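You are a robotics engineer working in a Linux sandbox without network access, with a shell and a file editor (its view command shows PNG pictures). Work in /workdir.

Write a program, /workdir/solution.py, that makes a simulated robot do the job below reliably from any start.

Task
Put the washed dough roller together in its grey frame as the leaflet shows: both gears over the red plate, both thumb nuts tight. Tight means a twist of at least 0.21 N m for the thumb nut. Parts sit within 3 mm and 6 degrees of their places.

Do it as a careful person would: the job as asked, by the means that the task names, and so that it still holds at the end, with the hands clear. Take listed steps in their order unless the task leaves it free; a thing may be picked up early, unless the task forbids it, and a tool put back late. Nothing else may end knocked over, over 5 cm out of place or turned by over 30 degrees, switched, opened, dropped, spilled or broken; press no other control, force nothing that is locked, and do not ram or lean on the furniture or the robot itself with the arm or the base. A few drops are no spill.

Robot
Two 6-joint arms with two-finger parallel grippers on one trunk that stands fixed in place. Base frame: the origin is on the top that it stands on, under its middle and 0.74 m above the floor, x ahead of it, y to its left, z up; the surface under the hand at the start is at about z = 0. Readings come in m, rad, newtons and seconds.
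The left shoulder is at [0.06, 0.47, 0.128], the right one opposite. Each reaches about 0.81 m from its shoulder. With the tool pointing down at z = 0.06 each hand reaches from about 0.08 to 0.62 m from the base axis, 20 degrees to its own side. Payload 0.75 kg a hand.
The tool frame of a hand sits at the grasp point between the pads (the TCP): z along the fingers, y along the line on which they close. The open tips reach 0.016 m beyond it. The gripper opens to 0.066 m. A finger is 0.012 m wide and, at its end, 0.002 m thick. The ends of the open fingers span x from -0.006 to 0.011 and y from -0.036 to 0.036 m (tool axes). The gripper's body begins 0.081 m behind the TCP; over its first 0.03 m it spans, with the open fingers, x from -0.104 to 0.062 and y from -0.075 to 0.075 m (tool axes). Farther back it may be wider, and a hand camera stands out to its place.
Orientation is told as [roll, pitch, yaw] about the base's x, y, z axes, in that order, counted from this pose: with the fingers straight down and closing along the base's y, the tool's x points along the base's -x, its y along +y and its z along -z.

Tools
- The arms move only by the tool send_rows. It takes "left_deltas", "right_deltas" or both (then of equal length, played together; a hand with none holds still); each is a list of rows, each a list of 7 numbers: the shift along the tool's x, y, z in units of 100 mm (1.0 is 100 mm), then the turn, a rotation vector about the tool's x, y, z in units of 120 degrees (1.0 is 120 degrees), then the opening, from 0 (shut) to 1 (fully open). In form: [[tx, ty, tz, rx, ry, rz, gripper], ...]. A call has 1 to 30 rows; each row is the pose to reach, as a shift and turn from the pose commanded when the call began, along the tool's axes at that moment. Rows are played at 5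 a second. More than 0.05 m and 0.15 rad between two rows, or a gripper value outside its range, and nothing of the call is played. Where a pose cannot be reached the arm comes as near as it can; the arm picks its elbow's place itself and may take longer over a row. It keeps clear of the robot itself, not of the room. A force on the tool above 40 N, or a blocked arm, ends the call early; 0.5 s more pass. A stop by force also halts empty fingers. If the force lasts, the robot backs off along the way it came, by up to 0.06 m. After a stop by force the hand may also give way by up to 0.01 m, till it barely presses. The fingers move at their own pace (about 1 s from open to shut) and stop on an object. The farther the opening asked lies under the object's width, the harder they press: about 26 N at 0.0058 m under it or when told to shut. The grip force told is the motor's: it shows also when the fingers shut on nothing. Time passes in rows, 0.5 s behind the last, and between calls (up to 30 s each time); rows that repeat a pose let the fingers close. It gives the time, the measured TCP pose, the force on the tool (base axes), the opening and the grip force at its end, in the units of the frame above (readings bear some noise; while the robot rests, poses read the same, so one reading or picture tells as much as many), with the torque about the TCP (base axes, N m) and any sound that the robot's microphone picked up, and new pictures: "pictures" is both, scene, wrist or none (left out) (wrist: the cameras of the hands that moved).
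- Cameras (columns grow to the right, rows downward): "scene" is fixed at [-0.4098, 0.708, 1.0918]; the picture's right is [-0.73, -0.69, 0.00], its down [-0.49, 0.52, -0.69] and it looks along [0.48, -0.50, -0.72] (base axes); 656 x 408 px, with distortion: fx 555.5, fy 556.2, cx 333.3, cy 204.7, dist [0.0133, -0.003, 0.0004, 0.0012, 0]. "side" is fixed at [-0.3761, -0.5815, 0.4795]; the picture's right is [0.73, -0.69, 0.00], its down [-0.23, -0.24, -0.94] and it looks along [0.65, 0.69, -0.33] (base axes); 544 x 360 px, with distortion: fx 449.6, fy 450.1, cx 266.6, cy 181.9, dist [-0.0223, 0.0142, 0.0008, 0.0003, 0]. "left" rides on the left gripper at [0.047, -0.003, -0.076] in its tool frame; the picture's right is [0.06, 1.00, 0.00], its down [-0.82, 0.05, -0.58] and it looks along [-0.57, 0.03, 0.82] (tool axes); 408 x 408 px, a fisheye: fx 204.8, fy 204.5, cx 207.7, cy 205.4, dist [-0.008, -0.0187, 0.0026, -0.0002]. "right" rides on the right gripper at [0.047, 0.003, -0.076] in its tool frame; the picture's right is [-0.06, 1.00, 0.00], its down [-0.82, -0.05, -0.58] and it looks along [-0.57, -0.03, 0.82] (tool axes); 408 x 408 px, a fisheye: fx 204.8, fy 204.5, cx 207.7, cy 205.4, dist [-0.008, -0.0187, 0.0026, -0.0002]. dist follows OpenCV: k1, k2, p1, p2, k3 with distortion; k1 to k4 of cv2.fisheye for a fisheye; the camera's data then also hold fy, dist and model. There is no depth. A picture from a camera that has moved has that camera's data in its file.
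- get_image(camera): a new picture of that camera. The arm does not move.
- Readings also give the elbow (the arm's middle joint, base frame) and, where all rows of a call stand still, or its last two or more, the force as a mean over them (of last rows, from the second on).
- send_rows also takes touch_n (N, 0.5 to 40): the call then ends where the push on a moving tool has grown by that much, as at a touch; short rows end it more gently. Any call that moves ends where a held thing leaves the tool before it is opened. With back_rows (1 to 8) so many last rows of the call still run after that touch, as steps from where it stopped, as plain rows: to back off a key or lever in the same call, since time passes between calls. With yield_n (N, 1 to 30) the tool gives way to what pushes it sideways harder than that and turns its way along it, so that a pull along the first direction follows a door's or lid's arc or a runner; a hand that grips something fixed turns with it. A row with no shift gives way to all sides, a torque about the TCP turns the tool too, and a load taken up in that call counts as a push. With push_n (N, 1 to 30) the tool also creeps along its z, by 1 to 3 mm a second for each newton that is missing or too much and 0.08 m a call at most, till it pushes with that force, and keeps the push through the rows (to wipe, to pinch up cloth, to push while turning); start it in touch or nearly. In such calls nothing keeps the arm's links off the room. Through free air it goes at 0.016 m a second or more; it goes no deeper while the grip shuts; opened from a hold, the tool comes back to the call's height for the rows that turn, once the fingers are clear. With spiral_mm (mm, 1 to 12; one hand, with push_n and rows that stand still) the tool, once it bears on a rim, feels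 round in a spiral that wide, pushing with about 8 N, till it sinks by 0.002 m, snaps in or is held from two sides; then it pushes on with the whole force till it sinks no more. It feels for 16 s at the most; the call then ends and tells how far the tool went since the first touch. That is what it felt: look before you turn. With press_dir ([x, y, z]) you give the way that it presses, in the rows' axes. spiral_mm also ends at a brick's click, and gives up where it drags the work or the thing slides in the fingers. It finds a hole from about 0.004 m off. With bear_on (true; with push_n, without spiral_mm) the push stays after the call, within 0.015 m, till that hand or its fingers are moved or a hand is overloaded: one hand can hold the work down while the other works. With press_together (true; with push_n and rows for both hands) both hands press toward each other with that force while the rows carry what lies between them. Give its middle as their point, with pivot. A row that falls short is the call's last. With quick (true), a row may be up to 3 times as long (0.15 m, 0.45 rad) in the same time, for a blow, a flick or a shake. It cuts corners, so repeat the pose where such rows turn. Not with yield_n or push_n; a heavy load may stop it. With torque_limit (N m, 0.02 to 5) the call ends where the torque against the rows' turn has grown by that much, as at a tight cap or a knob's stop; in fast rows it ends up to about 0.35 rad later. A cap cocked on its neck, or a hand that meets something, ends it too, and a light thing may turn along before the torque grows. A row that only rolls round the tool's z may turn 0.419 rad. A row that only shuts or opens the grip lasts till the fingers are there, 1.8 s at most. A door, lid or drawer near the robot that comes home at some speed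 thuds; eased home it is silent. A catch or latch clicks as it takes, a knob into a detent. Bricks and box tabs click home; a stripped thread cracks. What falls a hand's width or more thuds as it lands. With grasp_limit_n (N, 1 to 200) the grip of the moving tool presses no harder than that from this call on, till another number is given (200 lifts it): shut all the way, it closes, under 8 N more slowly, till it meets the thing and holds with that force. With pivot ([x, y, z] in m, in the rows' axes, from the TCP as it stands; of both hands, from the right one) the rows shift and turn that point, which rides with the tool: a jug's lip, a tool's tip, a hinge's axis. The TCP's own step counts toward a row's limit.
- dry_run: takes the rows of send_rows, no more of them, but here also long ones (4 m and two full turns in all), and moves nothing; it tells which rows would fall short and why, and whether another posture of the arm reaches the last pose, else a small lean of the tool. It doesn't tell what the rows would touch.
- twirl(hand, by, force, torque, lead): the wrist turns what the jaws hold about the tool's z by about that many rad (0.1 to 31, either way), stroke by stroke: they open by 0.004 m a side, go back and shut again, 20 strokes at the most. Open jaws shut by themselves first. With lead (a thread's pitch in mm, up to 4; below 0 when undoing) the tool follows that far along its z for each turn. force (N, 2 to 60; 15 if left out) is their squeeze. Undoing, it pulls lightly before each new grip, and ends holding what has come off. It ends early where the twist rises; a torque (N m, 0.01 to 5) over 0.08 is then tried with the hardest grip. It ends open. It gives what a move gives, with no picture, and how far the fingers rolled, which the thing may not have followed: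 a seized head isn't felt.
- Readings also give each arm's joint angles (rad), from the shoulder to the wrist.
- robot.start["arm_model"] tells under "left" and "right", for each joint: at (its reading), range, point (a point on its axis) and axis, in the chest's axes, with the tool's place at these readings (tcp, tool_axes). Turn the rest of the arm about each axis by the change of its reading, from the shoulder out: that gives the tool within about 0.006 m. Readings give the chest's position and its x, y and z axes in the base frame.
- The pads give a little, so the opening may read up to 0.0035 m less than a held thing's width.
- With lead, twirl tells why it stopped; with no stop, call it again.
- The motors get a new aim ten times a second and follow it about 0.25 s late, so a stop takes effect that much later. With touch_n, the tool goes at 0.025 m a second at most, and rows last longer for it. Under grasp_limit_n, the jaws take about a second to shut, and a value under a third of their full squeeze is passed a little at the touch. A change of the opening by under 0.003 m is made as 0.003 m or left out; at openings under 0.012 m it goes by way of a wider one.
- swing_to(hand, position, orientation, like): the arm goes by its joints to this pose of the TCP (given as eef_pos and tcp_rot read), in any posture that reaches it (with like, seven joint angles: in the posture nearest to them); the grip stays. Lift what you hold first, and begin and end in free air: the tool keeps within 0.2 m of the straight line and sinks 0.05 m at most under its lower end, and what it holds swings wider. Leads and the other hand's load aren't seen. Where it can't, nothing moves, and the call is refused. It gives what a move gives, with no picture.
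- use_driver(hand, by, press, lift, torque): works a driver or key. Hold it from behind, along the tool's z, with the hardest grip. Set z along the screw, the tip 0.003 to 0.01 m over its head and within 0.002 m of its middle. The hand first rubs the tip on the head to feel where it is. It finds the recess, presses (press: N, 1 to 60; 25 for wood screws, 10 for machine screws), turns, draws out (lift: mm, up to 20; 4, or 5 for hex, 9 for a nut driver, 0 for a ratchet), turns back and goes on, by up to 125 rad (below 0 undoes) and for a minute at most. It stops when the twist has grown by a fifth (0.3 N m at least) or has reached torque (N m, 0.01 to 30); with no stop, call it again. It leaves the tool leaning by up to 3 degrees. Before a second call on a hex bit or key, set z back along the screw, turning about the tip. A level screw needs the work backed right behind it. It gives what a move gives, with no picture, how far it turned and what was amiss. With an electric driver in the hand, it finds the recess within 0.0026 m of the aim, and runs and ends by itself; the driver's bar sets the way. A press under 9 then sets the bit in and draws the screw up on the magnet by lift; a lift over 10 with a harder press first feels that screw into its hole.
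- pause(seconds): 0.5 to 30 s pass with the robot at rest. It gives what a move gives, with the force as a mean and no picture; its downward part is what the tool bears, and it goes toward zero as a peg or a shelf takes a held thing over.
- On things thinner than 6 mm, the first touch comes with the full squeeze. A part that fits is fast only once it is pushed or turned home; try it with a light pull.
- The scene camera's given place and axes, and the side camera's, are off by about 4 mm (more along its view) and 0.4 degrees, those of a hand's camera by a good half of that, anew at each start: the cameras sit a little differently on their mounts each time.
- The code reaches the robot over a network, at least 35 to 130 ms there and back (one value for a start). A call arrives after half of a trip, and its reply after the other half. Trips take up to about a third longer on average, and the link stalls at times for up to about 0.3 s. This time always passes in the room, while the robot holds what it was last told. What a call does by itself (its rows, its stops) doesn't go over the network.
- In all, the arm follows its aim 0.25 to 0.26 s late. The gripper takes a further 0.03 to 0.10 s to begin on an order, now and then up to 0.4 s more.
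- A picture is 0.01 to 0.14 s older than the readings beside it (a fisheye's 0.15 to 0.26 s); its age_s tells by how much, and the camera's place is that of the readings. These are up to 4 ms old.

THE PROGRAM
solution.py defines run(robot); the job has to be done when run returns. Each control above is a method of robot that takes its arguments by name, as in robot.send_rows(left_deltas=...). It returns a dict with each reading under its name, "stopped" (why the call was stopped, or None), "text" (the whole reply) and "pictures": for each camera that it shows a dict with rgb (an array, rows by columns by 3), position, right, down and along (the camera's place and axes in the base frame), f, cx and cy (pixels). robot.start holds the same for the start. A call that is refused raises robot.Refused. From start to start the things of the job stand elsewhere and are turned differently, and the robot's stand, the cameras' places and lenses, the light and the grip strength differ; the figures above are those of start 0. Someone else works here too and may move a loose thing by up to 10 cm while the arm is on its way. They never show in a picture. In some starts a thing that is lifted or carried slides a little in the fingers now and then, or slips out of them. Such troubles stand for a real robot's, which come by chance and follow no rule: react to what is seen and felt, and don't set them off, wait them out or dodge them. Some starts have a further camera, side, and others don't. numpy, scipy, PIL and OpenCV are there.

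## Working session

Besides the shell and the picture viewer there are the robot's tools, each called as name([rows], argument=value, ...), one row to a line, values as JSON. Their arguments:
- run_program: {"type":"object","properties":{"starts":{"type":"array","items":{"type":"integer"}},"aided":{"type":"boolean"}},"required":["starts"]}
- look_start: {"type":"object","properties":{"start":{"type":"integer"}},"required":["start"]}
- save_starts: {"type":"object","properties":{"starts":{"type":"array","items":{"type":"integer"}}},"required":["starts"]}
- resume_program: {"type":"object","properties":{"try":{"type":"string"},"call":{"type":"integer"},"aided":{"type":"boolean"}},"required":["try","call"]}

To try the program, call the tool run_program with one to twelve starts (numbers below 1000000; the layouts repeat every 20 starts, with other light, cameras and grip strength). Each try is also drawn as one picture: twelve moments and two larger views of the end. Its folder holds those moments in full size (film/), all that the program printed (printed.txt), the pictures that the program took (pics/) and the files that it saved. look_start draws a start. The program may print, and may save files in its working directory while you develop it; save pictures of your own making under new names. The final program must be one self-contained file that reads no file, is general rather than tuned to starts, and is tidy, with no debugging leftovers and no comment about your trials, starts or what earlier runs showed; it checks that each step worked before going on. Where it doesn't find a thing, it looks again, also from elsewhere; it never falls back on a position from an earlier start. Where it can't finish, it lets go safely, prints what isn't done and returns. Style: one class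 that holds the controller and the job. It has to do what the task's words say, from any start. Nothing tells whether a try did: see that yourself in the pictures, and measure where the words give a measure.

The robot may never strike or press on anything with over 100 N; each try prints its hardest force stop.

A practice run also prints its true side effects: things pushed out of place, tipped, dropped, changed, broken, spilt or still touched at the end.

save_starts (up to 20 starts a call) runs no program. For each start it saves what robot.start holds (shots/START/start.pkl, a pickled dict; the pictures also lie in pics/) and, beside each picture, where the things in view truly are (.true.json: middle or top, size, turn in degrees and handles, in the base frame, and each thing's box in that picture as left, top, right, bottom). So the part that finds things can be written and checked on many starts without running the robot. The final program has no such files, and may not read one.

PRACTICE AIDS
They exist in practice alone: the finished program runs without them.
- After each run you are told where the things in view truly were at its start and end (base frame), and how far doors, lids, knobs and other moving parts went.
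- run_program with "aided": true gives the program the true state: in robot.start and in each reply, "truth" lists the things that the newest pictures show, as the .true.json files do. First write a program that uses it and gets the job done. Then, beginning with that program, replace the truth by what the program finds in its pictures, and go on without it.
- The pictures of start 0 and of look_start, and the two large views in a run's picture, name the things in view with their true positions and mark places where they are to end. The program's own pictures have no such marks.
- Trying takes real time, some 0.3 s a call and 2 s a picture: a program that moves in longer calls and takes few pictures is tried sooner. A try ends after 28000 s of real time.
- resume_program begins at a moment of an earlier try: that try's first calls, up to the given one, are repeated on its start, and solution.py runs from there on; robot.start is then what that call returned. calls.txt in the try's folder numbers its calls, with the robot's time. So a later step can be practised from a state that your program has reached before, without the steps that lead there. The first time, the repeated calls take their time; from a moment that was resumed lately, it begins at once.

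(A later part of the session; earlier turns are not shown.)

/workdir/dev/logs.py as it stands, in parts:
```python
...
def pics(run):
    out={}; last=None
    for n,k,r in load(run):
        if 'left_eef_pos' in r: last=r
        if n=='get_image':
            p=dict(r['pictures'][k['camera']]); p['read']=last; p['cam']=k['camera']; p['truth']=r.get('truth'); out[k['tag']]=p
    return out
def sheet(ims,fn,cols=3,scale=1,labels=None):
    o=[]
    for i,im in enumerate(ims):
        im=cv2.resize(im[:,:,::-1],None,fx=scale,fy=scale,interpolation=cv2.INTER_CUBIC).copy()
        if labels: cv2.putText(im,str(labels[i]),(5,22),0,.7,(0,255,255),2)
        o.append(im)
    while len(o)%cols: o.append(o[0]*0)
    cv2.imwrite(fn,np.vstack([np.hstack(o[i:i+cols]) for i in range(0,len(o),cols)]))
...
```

```bash
cd /workdir/dev; cat geo.py kin.py explib.py logs.py
```

```text
import numpy as np, cv2, pickle, json
from scipy.spatial.transform import Rotation as Rot
def camT(p):
    T=np.eye(4); R=np.array([p['right'],p['down'],p['along']]).T
    u,_,v=np.linalg.svd(R); T[:3,:3]=u@v; T[:3,3]=p['position']; return T
def proj_c(p,X):
    X=np.atleast_2d(X); d=np.asarray(p['dist'],float)
    if p['model']=='fisheye':
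        r=np.hypot(X[:,0],X[:,1])+1e-12; t=np.arctan2(r,X[:,2]); t2=t*t
        td=t*(1+t2*(d[0]+t2*(d[1]+t2*(d[2]+t2*d[3]))))
        x,y=X[:,0]*td/r,X[:,1]*td/r
    else:
        a,b=X[:,0]/X[:,2],X[:,1]/X[:,2]; r2=a*a+b*b; k=1+r2*(d[0]+r2*(d[1]+r2*d[4]))
        x=a*k+2*d[2]*a*b+d[3]*(r2+2*a*a); y=b*k+d[2]*(r2+2*b*b)+2*d[3]*a*b
    return np.c_[p['f']*x+p['cx'],p['fy']*y+p['cy']]
def proj(p,X,T=None):
    T=camT(p) if T is None else T
    return proj_c(p,(np.atleast_2d(X)-T[:3,3])@T[:3,:3])
def ray_c(p,uv):
    uv=np.atleast_2d(uv).astype(float); d=np.asarray(p['dist'],float)
    x=(uv[:,0]-p['cx'])/p['f']; y=(uv[:,1]-p['cy'])/p['fy']
    if p['model']=='fisheye':
        td=np.hypot(x,y)+1e-12; t=td.copy()
        for _ in range(12):
            t2=t*t; t=td/(1+t2*(d[0]+t2*(d[1]+t2*(d[2]+t2*d[3]))))
        return np.c_[np.sin(t)*x/td,np.sin(t)*y/td,np.cos(t)]
    K=np.array([[p['f'],0,p['cx']],[0,p['fy'],p['cy']],[0,0,1]])
    n=cv2.undistortPoints(uv[:,None],K,d)[:,0]; r=np.c_[n,np.ones(len(n))]
    return r/np.linalg.norm(r,axis=1)[:,None]
def ray(p,uv,T=None):
    T=camT(p) if T is None else T
    return T[:3,3],ray_c(p,uv)@T[:3,:3].T
def tri(obs):
    A=np.zeros((3,3));b=np.zeros(3)
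    for o,d in obs:
        d=d.ravel(); M=np.eye(3)-np.outer(d,d); A+=M; b+=M@o
    return np.linalg.solve(A,b)
def onz(p,uv,z,T=None):
    o,d=ray(p,uv,T); return o+d*((z-o[2])/d[:,2])[:,None]
import numpy as np
from scipy.spatial.transform import Rotation as Rot
R0=np.diag([-1.,1,-1])
def rpy2R(r): return Rot.from_euler('xyz',r).as_matrix()@R0
def R2rpy(R): return Rot.from_matrix(R@R0).as_euler('xyz')
def mk(R,p):
    T=np.eye(4);T[:3,:3]=R;T[:3,3]=p;return T
def inv(T): return mk(T[:3,:3].T,-T[:3,:3].T@T[:3,3])
def pose(r,h): return mk(rpy2R(r[h+'_tcp_rot']),r[h+'_eef_pos'])
J=[0,1,3,4,5,6]
class Kin:
    def __init__(s,start,h):
        m=start['arm_model'][h]; c=np.array(start['chest position'])
        s.at=np.array(m['at'])[J]; s.rng=np.array(m['range'])[J]; s.pt=np.array(m['point'])[J]+c; ax=np.array(m['axis'])[J]; s.ax=ax/np.linalg.norm(ax,axis=1)[:,None]
        u,_,v=np.linalg.svd(np.array(m['tool_axes']).T); s.T0=mk(u@v,np.array(m['tcp'])+c)
    def fk(s,q,jac=False):
        T=np.eye(4);P=[];A=[]
        for i in range(6):
            P.append(T[:3,:3]@s.pt[i]+T[:3,3]);A.append(T[:3,:3]@s.ax[i])
            R=Rot.from_rotvec(s.ax[i]*(q[i]-s.at[i])).as_matrix(); T=T@mk(R,s.pt[i]-R@s.pt[i])
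        T=T@s.T0
        if jac:
            P=np.array(P);A=np.array(A); return T,np.vstack([np.cross(A,T[:3,3]-P).T,A.T])
        return T
    def ik(s,T,q=None):
        q=s.at.copy() if q is None else q.copy()
        for _ in range(60):
            C,Jm=s.fk(q,True); e=np.r_[T[:3,3]-C[:3,3],Rot.from_matrix(T[:3,:3]@C[:3,:3].T).as_rotvec()]
            if np.abs(e).max()<1e-5: return q
            d=np.linalg.solve(Jm.T@Jm+1e-4*np.eye(6),Jm.T@e); d*=min(1,0.4/np.abs(d).max()); q=np.clip(q+d,s.rng[:,0],s.rng[:,1])
        return None
import numpy as np, pickle, time, os
from scipy.spatial.transform import Rotation as Rot
R0=np.diag([-1.,1,-1])
def rpy2R(r): return Rot.from_euler('xyz',r).as_matrix()@R0
def R2rpy(R): return Rot.from_matrix(R@R0).as_euler('xyz')
def mk(R,p):
    T=np.eye(4);T[:3,:3]=R;T[:3,3]=p;return T
def inv(T): return mk(T[:3,:3].T,-T[:3,:3].T@T[:3,3])
def pose(r,h): return mk(rpy2R(r[h+'_tcp_rot']),r[h+'_eef_pos'])
def P(x,y,z,yaw=0,pitch=0,roll=0):
    return mk(rpy2R(np.radians([roll,pitch,yaw])),[x,y,z])
class Dev:
    def __init__(s,robot):
        s.r=robot; s.log=[('start',{},robot.start)]; s.last=robot.start
        s.cmd={h:pose(robot.start,h) for h in('left','right')}; s.g={'left':1.,'right':1.}
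    def call(s,name,tag='',**k):
        t=time.time()
        try: r=getattr(s.r,name)(**k)
        except s.r.Refused as e:
            print('REFUSED',name,tag,e); return None
        s.log.append((name,dict(k,tag=tag,cmd={h:T.copy() for h,T in s.cmd.items()}),r)); 
        if 'left_eef_pos' in r: s.last=r
        if r.get('stopped'): print('STOP',name,tag,r['stopped'])
        return r
    def swing(s,h,T,tag=''):
        old=s.cmd[h]; s.cmd[h]=T
        r=s.call('swing_to',tag,hand=h,position=T[:3,3].tolist(),orientation=R2rpy(T[:3,:3]).tolist())
        if r is None: s.cmd[h]=old
        return r
    def move(s,h,T,g=None,step=0.03,ang=0.12,hold=0,tag='',**k):
        if g is not None: s.g[h]=g
        D=inv(s.cmd[h])@T; rv=Rot.from_matrix(D[:3,:3]).as_rotvec()
        n=int(max(1,np.ceil(np.linalg.norm(D[:3,3])/step),np.ceil(np.linalg.norm(rv)/ang)))
        n=min(n,30-hold)
        rows=[list(D[:3,3]*10*f)+list(rv*f/np.radians(120))+[s.g[h]] for f in list(np.arange(1,n+1)/n)+[1]*hold]
        old=s.cmd[h]; s.cmd[h]=T
        r=s.call('send_rows',tag,**{h+'_deltas':[[float(v) for v in x] for x in rows]},**k)
        if r is None: s.cmd[h]=old
        return r
    def err(s,h):
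        M=pose(s.last,h); C=s.cmd[h]
        return np.round(np.r_[(M[:3,3]-C[:3,3])*1000,np.degrees(Rot.from_matrix(M[:3,:3]@C[:3,:3].T).as_rotvec())],2)
    def pic(s,c,tag=''): return s.call('get_image',tag,camera=c)
    def save(s):
        pickle.dump([(n,k,dict(r)) for n,k,r in s.log],open('log.pkl','wb'))
import pickle,glob,cv2,numpy as np
def load(run):
    d=glob.glob(f'/workdir/runs/{run:03d}_*')[0]
    return pickle.load(open(d+'/log.pkl','rb'))
def pics(run):
    out={}; last=None
    for n,k,r in load(run):
        if 'left_eef_pos' in r: last=r
        if n=='get_image':
            p=dict(r['pictures'][k['camera']]); p['read']=last; p['cam']=k['camera']; p['truth']=r.get('truth'); out[k['tag']]=p
    return out
def sheet(ims,fn,cols=3,scale=1,labels=None):
    o=[]
    for i,im in enumerate(ims):
        im=cv2.resize(im[:,:,::-1],None,fx=scale,fy=scale,interpolation=cv2.INTER_CUBIC).copy()
        if labels: cv2.putText(im,str(labels[i]),(5,22),0,.7,(0,255,255),2)
        o.append(im)
    while len(o)%cols: o.append(o[0]*0)
    cv2.imwrite(fn,np.vstack([np.hstack(o[i:i+cols]) for i in range(0,len(o),cols)]))
def crop(im,x0,y0,x1,y1,s,gamma=1.0):
    c=cv2.resize(im[y0:y1,x0:x1],None,fx=s,fy=s,interpolation=cv2.INTER_LANCZOS4)
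    return (255*(c/255.)**gamma).astype(np.uint8)
```

```bash
cd /workdir/dev; cat shape.py models.py ba.py cal0.py t3.py
```

```text
import numpy as np, cv2
from scipy.spatial import ConvexHull
from scipy.spatial.transform import Rotation as Rot
from geo import *
from kin import mk,inv
def box(x0,x1,y0,y1,z0,z1): return np.array([(x,y,z) for x in(x0,x1) for y in(y0,y1) for z in(z0,z1)],float)
def rect(x0,x1,y0,y1,z): return np.array([(x,y,z) for x in(x0,x1) for y in(y0,y1)],float)
def ring(r,z,cx=0,cy=0,n=24,ph=0.):
    a=(np.arange(n)+ph)*2*np.pi/n; return np.c_[cx+r*np.cos(a),cy+r*np.sin(a),np.full(n,z)]
def cyl(r,z0,z1,cx=0,cy=0,n=24,r1=None): return np.vstack([ring(r,z0,cx,cy,n),ring(r if r1 is None else r1,z1,cx,cy,n)])
class Shape:
    """pieces in mm; kept in m"""
    def __init__(s,pieces,step=1.5,lines=()):
        s.V=[np.asarray(v,float)*1e-3 for v in pieces]; s.pl=[]; rec=[]; off=0
        for k,v in enumerate(s.V):
            h=ConvexHull(v); eq=h.equations; key=np.round(eq*[1e3,1e3,1e3,1e5]).astype(int)
            _,first,fid=np.unique(key,axis=0,return_index=True,return_inverse=True); s.pl.append(eq[first])
            for a in range(len(eq)):
                for j,b in enumerate(h.neighbors[a]):
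                    if a<b and eq[a,:3]@eq[b,:3]<0.9995:
                        i0,i1=np.delete(h.simplices[a],j); rec.append((off+i0,off+i1,eq[a,:3],eq[b,:3],k))
            off+=len(v)
        for L in lines:
            L=np.asarray(L,float)*1e-3; s.V.append(L)
            for i in range(len(L)-1): rec.append((off+i,off+i+1,np.array([0,0,1.]),np.array([0,0,-1.]),-1))
            off+=len(L)
        s.planes=np.vstack(s.pl); s.first=np.cumsum([0]+[len(p) for p in s.pl])[:-1]
        A=np.vstack(s.V); I0=[];I1=[];T=[];N1=[];N2=[];E=[];K=[]
        for e,(i0,i1,n1,n2,k) in enumerate(rec):
            n=max(1,int(round(np.linalg.norm(A[i1]-A[i0])*1e3/step)))
            I0+=[i0]*n;I1+=[i1]*n;T+=list((np.arange(n)+.5)/n);N1+=[n1]*n;N2+=[n2]*n;E+=[e]*n;K+=[k]*n
        s.i0,s.i1,s.t,s.n1,s.n2,s.e,s.k=map(np.array,(I0,I1,T,N1,N2,E,K))
        P,D=s.points(A)
        u=s.n1-D*(s.n1*D).sum(1)[:,None]; u/=np.linalg.norm(u,axis=1)[:,None]+1e-12; w=np.cross(D,u); a=(np.arange(36)+.37)*np.pi/18
        occ=np.array([s.inside(P+5e-5*(np.cos(x)*u+np.sin(x)*w)) for x in a]).sum(0)*10
        s.smooth=(s.n1*s.n2).sum(1)>0.93
        keep=np.where(s.smooth,occ<=190,(np.abs(occ-180)>15)&(occ<345))|(s.k<0)
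        _,ui=np.unique(np.round(P[keep]*2e4).astype(int),axis=0,return_index=True); idx=np.sort(np.flatnonzero(keep)[ui])
        for n in('i0','i1','t','n1','n2','e','k','smooth'): setattr(s,n,getattr(s,n)[idx])
        s.P,s.D=P[idx],D[idx]
    def points(s,A):
        d=A[s.i1]-A[s.i0]; return A[s.i0]+d*s.t[:,None],d/np.linalg.norm(d,axis=1)[:,None]
    def inside(s,X,grow=0):
        return (np.maximum.reduceat(X@s.planes[:,:3].T+s.planes[:,3],s.first,axis=1)<grow).any(1)
    def blocks(s,o,X,grow=-6e-5):
        a=(s.planes[:,:3]@o+s.planes[:,3]-grow).astype(np.float32); b=((X-o)@s.planes[:,:3].T).astype(np.float32)
        b[np.abs(b)<1e-9]=1e-9; t=-a/b
        lo=np.maximum.reduceat(np.where(b<0,t,0),s.first,axis=1); hi=np.minimum.reduceat(np.where(b>0,t,1),s.first,axis=1)
        return (np.maximum(lo,0)<np.minimum(hi,1)).any(1)
    def visible(s,o):
        v=o-s.P; f1=(v*s.n1).sum(1)>0; f2=(v*s.n2).sum(1)>0
        idx=np.flatnonzero(np.where(s.smooth,f1!=f2,f1|f2))
        return idx[~s.blocks(o,s.P[idx])]
def xf(T,X): return X@T[:3,:3].T+T[:3,3]
def expo(d): return mk(Rot.from_rotvec(d[3:]).as_matrix(),d[:3])
class View:
    def __init__(s,p,mask=None):
        s.p=p; im=p['rgb'].astype(np.float32); s.h,s.w=im.shape[:2]
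        g=cv2.GaussianBlur(im,(0,0),0.5); s.lum=cv2.GaussianBlur(im.mean(2),(0,0),3)+25
        s.rx=cv2.Scharr(g,-1,1,0)/32; s.ry=cv2.Scharr(g,-1,0,1)/32; s.gx=s.rx/s.lum[...,None]; s.gy=s.ry/s.lum[...,None]
        m=np.zeros((s.h,s.w),np.uint8); m[3:-3,3:-3]=1
        if p['model']=='fisheye':
            yy,xx=np.mgrid[:s.h,:s.w]; m[np.hypot(xx-p['cx'],yy-p['cy'])>212]=0
        if mask is not None: m[mask>0]=0
        s.ok=m>0
    def proj(s,X): return proj_c(s.p,X)
    def valid(s,uv):
        x=np.clip(np.round(uv[:,0]).astype(int),0,s.w-1);y=np.clip(np.round(uv[:,1]).astype(int),0,s.h-1); return s.ok[y,x]
    def profile(s,uv,n,R,step=.5):
        d=np.arange(-R,R+1e-6,step,dtype=np.float32); acc=0; uv=uv.astype(np.float32); n=n.astype(np.float32)
        for a in(-1.2,0,1.2):
            mx=uv[:,:1]+n[:,:1]*d-a*n[:,1:]; my=uv[:,1:]+n[:,1:]*d+a*n[:,:1]
            acc=acc+np.stack([cv2.remap(g,mx,my,cv2.INTER_CUBIC,borderMode=cv2.BORDER_REPLICATE) for g in(s.rx,s.ry)])
        acc/=3*cv2.remap(s.lum,uv[:,:1].copy(),uv[:,1:].copy(),cv2.INTER_LINEAR,borderMode=cv2.BORDER_REPLICATE)[...,None]; gn=acc[0]*n[:,0,None,None]+acc[1]*n[:,1,None,None]; gt=acc[0]*n[:,1,None,None]-acc[1]*n[:,0,None,None]
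        return d,np.maximum(np.sqrt((gn**2).mean(2))-0.7*np.sqrt((gt**2).mean(2)),0)
def samples(view,shape,T,occl=(),minpx=1.5):
    o=inv(T)[:3,3]; idx=shape.visible(o); X=xf(T,shape.P[idx])
    keep=view.valid(view.proj(X))&(X[:,2]>0.005)
    for sh,To,grow in occl:
        Ti=inv(To); keep&=~sh.blocks(Ti[:3,3],xf(Ti,X),grow)
    idx=idx[keep]; X=X[keep]
    uv=view.proj(X); t=view.proj(X+1e-4*shape.D[idx]@T[:3,:3].T)-uv
    ok=np.linalg.norm(t,axis=1)*np.linalg.norm(X,axis=1)/view.p['f']>0.2e-4
    idx=idx[ok];uv=uv[ok]
    if minpx:
        key=np.c_[np.floor(uv/minpx).astype(int),shape.e[idx]]
        idx=idx[np.sort(np.unique(key,axis=0,return_index=True)[1])]
    return idx
def normals(view,X,D):
    uv=view.proj(X); t=view.proj(X+1e-4*D)-uv; t/=np.linalg.norm(t,axis=1)[:,None]+1e-12
    return uv,np.c_[-t[:,1],t[:,0]]
def measure(view,uv,n,sig,g0=0.012):
    R=min(12,np.ceil(2.5*np.max(sig)+1)); d,g=view.profile(uv,n,R)
    c=g[:,1:-1]; pk=(c>g[:,:-2])&(c>=g[:,2:])
    den=g[:,:-2]-2*c+g[:,2:]; pos=d[1:-1]+0.25*(g[:,:-2]-g[:,2:])/np.minimum(den,-1e-9)
    st=c**2/(c**2+g0**2)*(1+0.25*np.log1p(c/g0))
    sig=np.broadcast_to(sig,(len(uv),))[:,None]
    w=np.where(pk,st*np.exp(-.5*(np.where(pk,pos,0)/sig)**2),0); b=w.argmax(1); r=np.arange(len(uv))
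    wb=w[r,b]; return np.where(wb>0,pos[r,b],0),wb/(w.sum(1)+0.25)
def jac(view,X,n,uv):
    G=np.stack([((view.proj(X+1e-5*e)-uv)*n).sum(1)/1e-5 for e in np.eye(3)],1)
    return G
def fit(view,shape,T,sigs=(5,4,3,2.2,1.6,1.2,1,.8,.8),occl=(),prior=(0.02,0.2),cen=None):
    T0=T.copy()
    for it,sig in enumerate(sigs):
        if it%2==0: idx=samples(view,shape,T,occl)
        if len(idx)<10: return T,0
        X=xf(T,shape.P[idx]); uv,n=normals(view,X,shape.D[idx]@T[:3,:3].T)
        r,w=measure(view,uv,n,sig); G=jac(view,X,n,uv); c=X.mean(0) if cen is None else cen
        J=np.c_[G,np.cross(X-c,G)]; H=(J.T*w)@J/sig**2+np.diag([prior[0]**-2]*3+[prior[1]**-2]*3)*10
        d=np.linalg.solve(H,(J.T*w)@r/sig**2)
        T=mk(np.eye(3),c)@expo(d)@mk(np.eye(3),-c)@T
    return T,w.mean()
def coarse(view,shape,Ts,occl=(),nmax=300,blur=2.0,idx=None):
    T=Ts[len(Ts)//2]
    if idx is None: idx=samples(view,shape,T,occl,3)
    idx=idx[::max(1,len(idx)//nmax)]
    if not hasattr(view,'ori') or view.blur!=blur:
        ch=[]
        for a in np.arange(8)*np.pi/8:
            gn=np.sqrt(((view.gx*np.cos(a)+view.gy*np.sin(a))**2).mean(2)); gt=np.sqrt(((view.gy*np.cos(a)-view.gx*np.sin(a))**2).mean(2))
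            g=np.maximum(gn-1.2*gt,0); g=g/(g+0.04)*view.ok
            ch.append(cv2.GaussianBlur(cv2.dilate(g.astype(np.float32),np.ones((3,3))),(0,0),blur))
        view.ori=np.stack(ch,2); view.ori-=0.6*view.ori.mean(2,keepdims=True); view.blur=blur
    P=shape.P[idx];D=shape.D[idx]; out=[]
    for k in range(0,len(Ts),500):
        B=Ts[k:k+500]; X=(np.einsum('hij,nj->hni',B[:,:3,:3],P)+B[:,None,:3,3]).reshape(-1,3); DD=np.einsum('hij,nj->hni',B[:,:3,:3],D).reshape(-1,3)
        uv,n=normals(view,X,DD); a=np.round(np.arctan2(n[:,1],n[:,0])*8/np.pi).astype(int)%8
        x=np.clip(np.round(uv[:,0]).astype(int),0,view.w-1);y=np.clip(np.round(uv[:,1]).astype(int),0,view.h-1)
        out.append(view.ori[y,x,a].reshape(len(B),-1).mean(1))
    return np.concatenate(out)
def draw(view,items,s=3,roi=None,gamma=.75,occl=()):
    im=view.p['rgb']; x0,y0,x1,y1=roi or (0,0,view.w,view.h)
    c=cv2.resize(im[y0:y1,x0:x1],None,fx=s,fy=s,interpolation=cv2.INTER_CUBIC); c=(255*(c/255.)**gamma).astype(np.uint8)
    for shape,T,col in items:
        idx=samples(view,shape,T,occl,0)
        if not len(idx): continue
        for u in (view.proj(xf(T,shape.P[idx]))-[x0,y0]+.5)*s-.5:
            cv2.circle(c,(int(u[0]*8),int(u[1]*8)),6,col,-1,cv2.LINE_AA,3)
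    return c
def fingermask(p):
    g=cv2.GaussianBlur(p['rgb'].max(2),(0,0),1); m=np.zeros(g.shape,np.uint8)
    L=np.array([(146,160),(152,185),(118,335),(100,345),(96,365),(0,365),(0,195),(55,200)]); Rr=np.array([(268,155),(264,185),(300,335),(318,345),(322,365),(408,365),(408,185),(350,195)])
    cv2.fillPoly(m,[L,Rr],1); m[360:]=1
    return m
from shape import *
FR=dict(bx0=-85,bx1=115,by=75,bz=8,px=65,pt=8,py0=15.5,py1=36,pz=129,cz=4,cx=2,cy=2,sill=30,sy=27,sr=3.8,sz=156.5,
        dx=26,dy0=37,dy1=69,dz=46,kx=20,ky0=43,ky1=63,kz=58,kc=2,kcz=4,rx0=79,rx1=112,ry=50,rz=14,tw=12.5,tl=22,tz=3)
def frame(p):
    g=type('G',(),p); o=[box(g.bx0,g.bx1,-g.by,g.by,0,g.bz),box(g.rx0,g.rx1,-g.ry,g.ry,g.bz,g.rz),box(g.bx1,g.bx1+g.tl,-g.tw,g.tw,0,g.tz),box(g.bx0-g.tl,g.bx0,-g.tw,g.tw,0,g.tz)]
    for sx in(1,-1):
        x0,x1=g.px-g.pt,g.px+g.pt
        for sy in(1,-1):
            o.append(np.vstack([rect(x0,x1,g.py0,g.py1,g.bz),rect(x0,x1,g.py0,g.py1,g.pz-g.cz),rect(x0+g.cx,x1-g.cx,g.py0+g.cy,g.py1,g.pz)])*[sx,sy,1])
        o.append(box(x0,x1,-g.py0,g.py0,g.bz,g.sill)*[sx,1,1])
        o.append(cyl(g.sr,g.pz,g.sz,g.px*sx,g.sy*sx))
        o.append(box(-g.dx,g.dx,g.dy0,g.dy1,g.bz,g.dz)*[1,sx,1]); o.append(np.vstack([box(-g.kx,g.kx,g.ky0,g.ky1,g.dz,g.kz-g.kcz),rect(-g.kx+g.kc,g.kx-g.kc,g.ky0+g.kc,g.ky1-g.kc,g.kz)])*[1,sx,1])
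    return o
def planar(x,y,yaw,z=0): return mk(Rot.from_euler('z',yaw,degrees=True).as_matrix(),[x,y,z])
from models import *
def ba(fn,par,free,obs,sigs=(2.5,2,1.5,1.2,1,.8,.7,.7,.6,.6),step=1.5,verbose=True,lines=None,pprior=(0.02,.2)):
    """obs: list of [view,T,occl]"""
    par=dict(par)
    for sig in sigs:
        mkA=lambda p:np.vstack([np.asarray(v,float) for v in fn(p)]+([np.asarray(v,float) for v in lines(p)] if lines else []))*1e-3
        S=Shape(fn(par),step,lines(par) if lines else ()); dP=[(S.points(mkA(dict(par,**{k:par[k]+.01})))[0]-S.P)/.01 for k in free]
        m=len(free); H=np.eye(m+6*len(obs))*0; b=np.zeros(len(H)); cs=[]; q=[]
        H[:m,:m]+=np.eye(m)*1.0
        for i,o in enumerate(obs):
            v,T,occl=o; idx=samples(v,S,T,occl); X=xf(T,S.P[idx]); uv,n=normals(v,X,S.D[idx]@T[:3,:3].T)
            r,w=measure(v,uv,n,sig); G=jac(v,X,n,uv); c=X.mean(0); cs.append(c); q.append(w.mean())
            J=np.c_[np.array([((d[idx]@T[:3,:3].T)*G).sum(1) for d in dP]).T.reshape(len(idx),m),G,np.cross(X-c,G)]
            ix=np.r_[np.arange(m),m+6*i+np.arange(6)]
            H[np.ix_(ix,ix)]+=(J.T*w)@J/sig**2+np.diag([0]*m+[pprior[0]**-2]*3+[pprior[1]**-2]*3)*10; b[ix]+=(J.T*w)@r/sig**2
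        d=np.linalg.solve(H,b); sd=np.sqrt(np.diag(np.linalg.inv(H)))
        for j,k in enumerate(free): par[k]+=d[j]
        for i,o in enumerate(obs): o[1]=mk(np.eye(3),cs[i])@expo(d[m+6*i:m+6*i+6])@mk(np.eye(3),-cs[i])@o[1]
    if verbose: print(round(np.mean(q),3),' '.join(f'{k}={par[k]:.2f}({sd[j]:.2f})' for j,k in enumerate(free)))
    return par
from models import *; from logs import *; from kin import *
Mc={'right':mk(Rot.from_rotvec([-.470,-.497,1.574]).as_matrix(),[.0473,.003,-.0757]),'left':mk(Rot.from_rotvec([-.489,-.460,1.458]).as_matrix(),[.0468,-.0029,-.0766])}
OFF={'left':np.array([-7.6,2.2,-1.5,22.1,-20.8,8])*1e-3,'right':np.array([7.54,-.5,-2.5,-29.5,-13.3,50.7])*1e-3}
MNT={'left':np.array([.44,-.41,.47,.04,2.13,1.07])*1e-3,'right':np.array([.02,2.17,-3.17,-2.92,2.4,3.4])*1e-3}
st0=pickle.load(open('/workdir/shots/0/start.pkl','rb')); kin={h:Kin(st0,h) for h in('left','right')}
def tool(r,h): return kin[h].fk(kin[h].ik(pose(r,h),np.array(r[h+'_joint angles'])[J])+OFF[h])
def cam(p): return tool(p['read'],p['cam'])@Mc[p['cam']]@expo(MNT[p['cam']])
def ortho(p,T,o,a,b,ra,rb,s=5,gamma=.5,grid=10):
    """T: object->camera; plane through o with axes a,b (mm)"""
    A,B=np.meshgrid(np.arange(ra[0],ra[1],1/s),np.arange(rb[0],rb[1],1/s)); X=(np.array(o)+A.reshape(-1,1)*np.array(a)+B.reshape(-1,1)*np.array(b))*1e-3
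    uv=proj_c(p,xf(T,X)).astype(np.float32); im=cv2.remap(p['rgb'],uv[:,0].reshape(A.shape),uv[:,1].reshape(A.shape),cv2.INTER_CUBIC); im=(255*(im/255.)**gamma).astype(np.uint8)
    ov=im.copy()
    for x in range(int(np.ceil(ra[0]/grid))*grid,int(ra[1]),grid): cv2.line(ov,(int((x-ra[0])*s),0),(int((x-ra[0])*s),9999),(255,0,0) if x==0 else (0,80,255),1); cv2.putText(im,str(x),(int((x-ra[0])*s)+2,12),0,.4,(0,0,0),1)
    for y in range(int(np.ceil(rb[0]/grid))*grid,int(rb[1]),grid): cv2.line(ov,(0,int((y-rb[0])*s)),(9999,int((y-rb[0])*s)),(255,0,0) if y==0 else (0,80,255),1); cv2.putText(im,str(y),(2,int((y-rb[0])*s)-2),0,.4,(0,0,0),1)
    return cv2.addWeighted(im,.65,ov,.35,0)
from models import *; from logs import *
S=Shape(frame(FR),2.5); out={}
for s in range(20):
    st=pickle.load(open(f'../shots/{s}/start.pkl','rb')); row=[]
    for c in('scene','side'):
        p=st['pictures'][c]; v=View(p); Ci=inv(camT(p))
        im=p['rgb'].astype(float); red=((im[...,0]>1.9*im[...,1])&(im[...,0]>1.9*im[...,2])&(im[...,0]>70)).astype(np.uint8)
        n,lab,stt,cen=cv2.connectedComponentsWithStats(red); best=(-1,)
        for i in np.argsort(-stt[1:,4])[:5]+1:
            X=onz(p,cen[i],.013)[0]
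            if not(0.1<X[0]<.5 and abs(X[1])<.4): continue
            H=np.array([(X[0]+dx,X[1]+.096+dy,yaw) for dx in np.arange(-.04,.041,.005) for dy in np.arange(-.02,.021,.005) for yaw in np.arange(-110,-69,5)])
            sc=coarse(v,S,np.array([Ci@planar(*h) for h in H]),blur=1.2); j=sc.argmax()
            if sc[j]>best[0]: best=(sc[j],H[j])
        if len(best)>1:
            T,q=fit(v,S,Ci@planar(*best[1]),sigs=(2,1.5,1.2,1,.8,.8),prior=(.01,.1)); F=inv(Ci)@T
            row.append((q,best[1])); print(s,c,round(best[0],3),round(q,2),best[1].round(3),round(np.degrees(np.arctan2(F[1,0],F[0,0])),1),end=' | ')
    print(); out[s]=max(row,key=lambda r:r[0])[1]
pickle.dump(out,open('frames.pkl','wb'))
```

View /workdir/start0/pics/000_scene.png

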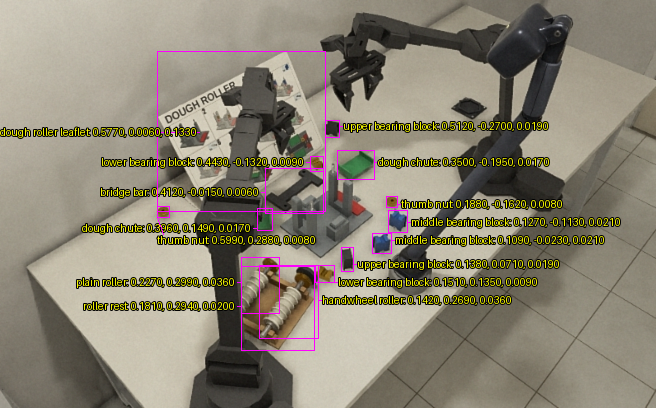

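```bash
cd /workdir/dev; cat e1.py e2.py; cat ../shots/0/all.json | head -c 3000; ls ../runs/003_start0 ../runs/004_start0; python -c "
from logs import *
P=pics(3); k=list(P); sheet([P[t]['rgb'] for t in k if t[0]=='L'][:15],'../v/a.png',5,1,[t for t in k if t[0]=='L'])
sheet([P[t]['rgb'] for t in k if t[0]=='R'][:20],'../v/b.png',5,1,[t for t in k if t[0]=='R'])
"
```

```text
def run(robot):
    d=Dev(robot)
    print(os.getcwd(), os.listdir('.'), os.path.exists('/workdir/dev'), dir(robot))
    try:
        d.swing('left',P(0.33,0.45,0.30)); print(d.last['text'])
        cx,cy=0.277,0.018
        V=[(cx+.03,cy-.02,.20,0,0),(cx+.03,cy-.065,.18,0,0),(cx+.03,cy+.05,.18,0,0),(cx-.05,cy,.19,0,-15),(cx-.13,cy-.05,.13,20,-25),(cx-.09,cy-.12,.14,45,-20),
           (cx,cy-.15,.13,90,-25),(cx,cy-.16,.08,90,-45),(cx,cy-.10,.18,90,0),(cx,cy-.03,.18,90,0),(cx,cy+.03,.18,90,0),(cx+.08,cy-.12,.16,130,-10),
           (cx+.11,cy,.2,0,0),(cx+.14,cy+.09,.24,0,-10),(cx+.14,cy-.08,.24,0,-10),(cx+.13,cy-.08,.16,0,-25),(cx+.13,cy+.08,.17,0,-25)]
        for i,v in enumerate(V):
            T=P(*v)
            up=d.cmd['right'].copy(); up[2,3]=max(up[2,3],.22); d.move('right',up)
            up=T.copy(); up[2,3]=max(up[2,3],.22)
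            d.move('right',up); r=d.move('right',T,hold=2)
            print(i,v,d.err('right'),d.last['right_ft_force'],d.last['clock'])
            r=d.pic('right',f'R{i}')
            if i==0: print(r['text'],r.keys())
        up=d.cmd['right'].copy(); up[2,3]=.28; d.move('right',up)
        d.move('right',P(.33,-.4,.3))
        V=[(cx+.03,cy+.065,.18,0,0),(cx-.09,cy+.14,.14,-45,-20),(cx,cy+.16,.13,-90,-25),(cx,cy+.10,.18,-90,0),(cx,cy+.03,.18,-90,0),(cx+.08,cy+.12,.16,-130,-10),
           (.20,.27,.11,14,0),(.27,.28,.11,14,0),(.19,.25,.11,-76,0),(.19,.17,.11,-76,0),(.19,.14,.08,0,0),(.19,.075,.09,0,0),(.42,.15,.09,0,0),(.42,.02,.11,0,0)]
        for i,v in enumerate(V):
            T=P(*v)
            up=d.cmd['left'].copy(); up[2,3]=max(up[2,3],.22); d.move('left',up)
            up=T.copy(); up[2,3]=max(up[2,3],.22)
            d.move('left',up); r=d.move('left',T,hold=2)
            print(i,v,d.err('left'),d.last['left_ft_force'],d.last['clock'])
            r=d.pic('left',f'L{i}')
        up=d.cmd['left'].copy(); up[2,3]=.28; d.move('left',up)
    finally: d.save()
import sys; sys.path.insert(0,'/workdir/dev')
from kin import Kin,J
np.set_printoptions(suppress=True,linewidth=200,precision=3)
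def run(robot):
    d=Dev(robot); K={h:Kin(robot.start,h) for h in('left','right')}
    Q=lambda h:np.array(d.last[h+'_joint angles'])[J]
    def go(h,v,zs=.2,hold=2):
        T=P(*v); up=d.cmd[h].copy()
        if up[2,3]<zs: up[2,3]=zs; d.move(h,up)
        up=T.copy(); up[2,3]=max(up[2,3],zs); d.move(h,up)
        r=d.move(h,T,hold=hold); print(h,v,d.err(h),'REACH' if 'out of reach' in r['text'] else '')
    try:
        d.swing('right',P(0.33,-0.35,0.25))
        h='left'; d.swing(h,P(.28,.09,.2)); q0=K[h].ik(d.cmd[h],Q(h))
        seq=list(range(0,45,5))+list(range(45,-45,-5))+list(range(-45,46,5))+[40,35,30,25,20,22,24,26,28,30,32,34,36,38,40,42,44,46,48,50]
        for a in seq:
            qc=q0+a*1e-3*np.array([.4,1,-1,.5,.6,.5]); d.move(h,K[h].fk(qc),tag='hyst')
            qm=K[h].ik(pose(d.last,h),qc); print(a,((qm-q0)*1e3).round(1),'err',((qm-qc)*1e3).round(1),d.last['left_ft_force'])
        for t in(1,3):
            d.call('pause',seconds=t); qm=K[h].ik(pose(d.last,h),qc); print('pause',((qm-qc)*1e3).round(1))
        for g in(.75,.5,.25,0,1):
            d.move('right',d.cmd['right'],g=g,hold=4); print(g,d.last['right_gripper_width'],d.last['right_finger_force']); d.pic('right',f'F{g}')
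        # gripper views
        d.move('left',P(.25,.16,.25)); d.move('right',P(.25,-.03,.30,90,-50))
        for i,v in enumerate([(0,0),(90,0),(-90,0),(-45,0),(-180,0),(-90,-45),(-90,-80)]):
            d.move('left',P(.25,.15,.25 if v[1]==0 else .29,*v),hold=2); print(v,d.err('left')); d.pic('right',f'G{i}')
        d.move('left',P(.3,.4,.25,-30))
        V=[(.35,-.29,.05,90,-50),(.33,-.27,.06,70,-35),(.28,-.23,.045,20,-50),(.30,-.24,.05,45,-45),(.36,-.19,.075,0,0),(.19,-.21,.035,90,-45),(.20,-.16,.05,0,0),(.125,-.18,.045,90,-45),(.14,-.17,.07,60,-20),
           (.45,-.19,.04,70,-30),(.49,-.30,.045,30,-45),(.50,-.33,.045,90,-45)]
        for i,v in enumerate(V):
            go('right',v,.11); d.pic('right',f'P{i}')
        V=[(.49,-.1,.17,20,-25)]
        for i,v in enumerate(V):
            go('right',v,.17); d.pic('right',f'Q{i}')
    finally: d.save()
[{"name": "lower bearing block", "centre": [0.151, 0.135, 0.009], "size": [0.023, 0.038, 0.018], "yaw": 105.0, "tilt": 0, "foot_top_z": [0.0, 0.018], "box": [207, 5, 227, 28]}, {"name": "lower bearing block", "centre": [0.443, -0.132, 0.009], "size": [0.023, 0.038, 0.018], "yaw": 74.0, "tilt": 0, "foot_top_z": [0.0, 0.018], "box": [74, 159, 88, 180]}, {"name": "middle bearing block", "centre": [0.109, -0.023, 0.021], "size": [0.023, 0.038, 0.041], "yaw": -29.0, "tilt": 0, "foot_top_z": [0.0, 0.041], "box": [94, -12, 147, 23]}, {"name": "middle bearing block", "centre": [0.127, -0.113, 0.021], "size": [0.023, 0.038, 0.041], "yaw": 94.0, "tilt": 0, "foot_top_z": [0.0, 0.041], "box": [49, 1, 107, 48]}, {"name": "upper bearing block", "centre": [0.138, 0.071, 0.019], "size": [0.023, 0.038, 0.038], "yaw": 54.0, "tilt": 0, "foot_top_z": [0.0, 0.038], "box": [156, -7, 193, 24]}, {"name": "upper bearing block", "centre": [0.512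, -0.27, 0.019], "size": [0.023, 0.038, 0.038], "yaw": 116.0, "tilt": 0, "foot_top_z": [0.0, 0.038], "box": [37, 187, 50, 197]}, {"name": "handwheel roller", "centre": [0.142, 0.269, 0.036], "size": [0.193, 0.056, 0.056], "yaw": -76.0, "tilt": 9, "foot_top_z": [0.004, 0.068], "box": [235, -4, 370, 72]}, {"name": "plain roller", "centre": [0.227, 0.299, 0.036], "size": [0.176, 0.04, 0.04], "yaw": -76.0, "tilt": 9, "foot_top_z": [0.013, 0.059], "box": [259, 45, 368, 110]}, {"name": "dough chute", "centre": [0.396, 0.149, 0.017], "size": [0.092, 0.056, 0.034], "yaw": -129.0, "tilt": 0, "foot_top_z": [0.0, 0.034], "box": [182, 125, 246, 183]}, {"name": "dough chute", "centre": [0.35, -0.195, 0.017], "size": [0.092, 0.056, 0.034], "yaw": -93.0, "tilt": 0, "foot_top_z": [0.0, 0.034], "box": [26, 111, 74, 156]}, {"name": "bridge bar", "centre": [0.412, -0.015, 0.006], "size": [0.154, 0.076, 0.012], "yaw": -87.0, "tilt": 0, "foot_top_z": [0.0, 0.012], "box": [87, 132, 170, 179]}, {"name": "thumb nut", "centre": [0.599, 0.288, 0.008], "size": [0.03, 0.03, 0.016], "yaw": 32.0, "tilt": 0, "foot_top_z": [0.0, 0.016], "box": [258, 234, 272, 245]}, {"name": "thumb nut", "centre": [0.188, -0.162, 0.008], "size": [0.03, 0.03, 0.016], "yaw": 17.0, "tilt": 0, "foot_top_z": [0.0, 0.016], "box": [48, 44, 72, 70]}, {"name": "dough roller leaflet", "centre": [0.577, 0.006, 0.133], "size": [0.42, 0.193, 0.265], "yaw": -90.0, "tilt": 0, "foot_top_z": [0.0, 0.265], "box": [34, 179, 250, 352]}, {"name": "roller rest", "centre": [0.181, 0.294, 0.02], "size": [0.15, 0.16, 0.039], "yaw": -76.0, "tilt": 0, "foot_top_z": [0.0, 0.039], "box": [251, -4, 384, 120]}]../runs/003_start0:
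calls.txt
film
film.png
log.pkl
pics
printed.txt
solution.py

../runs/004_start0:
calls.txt
film
film.png
log.pkl
pics
printed.txt
solution.py
```

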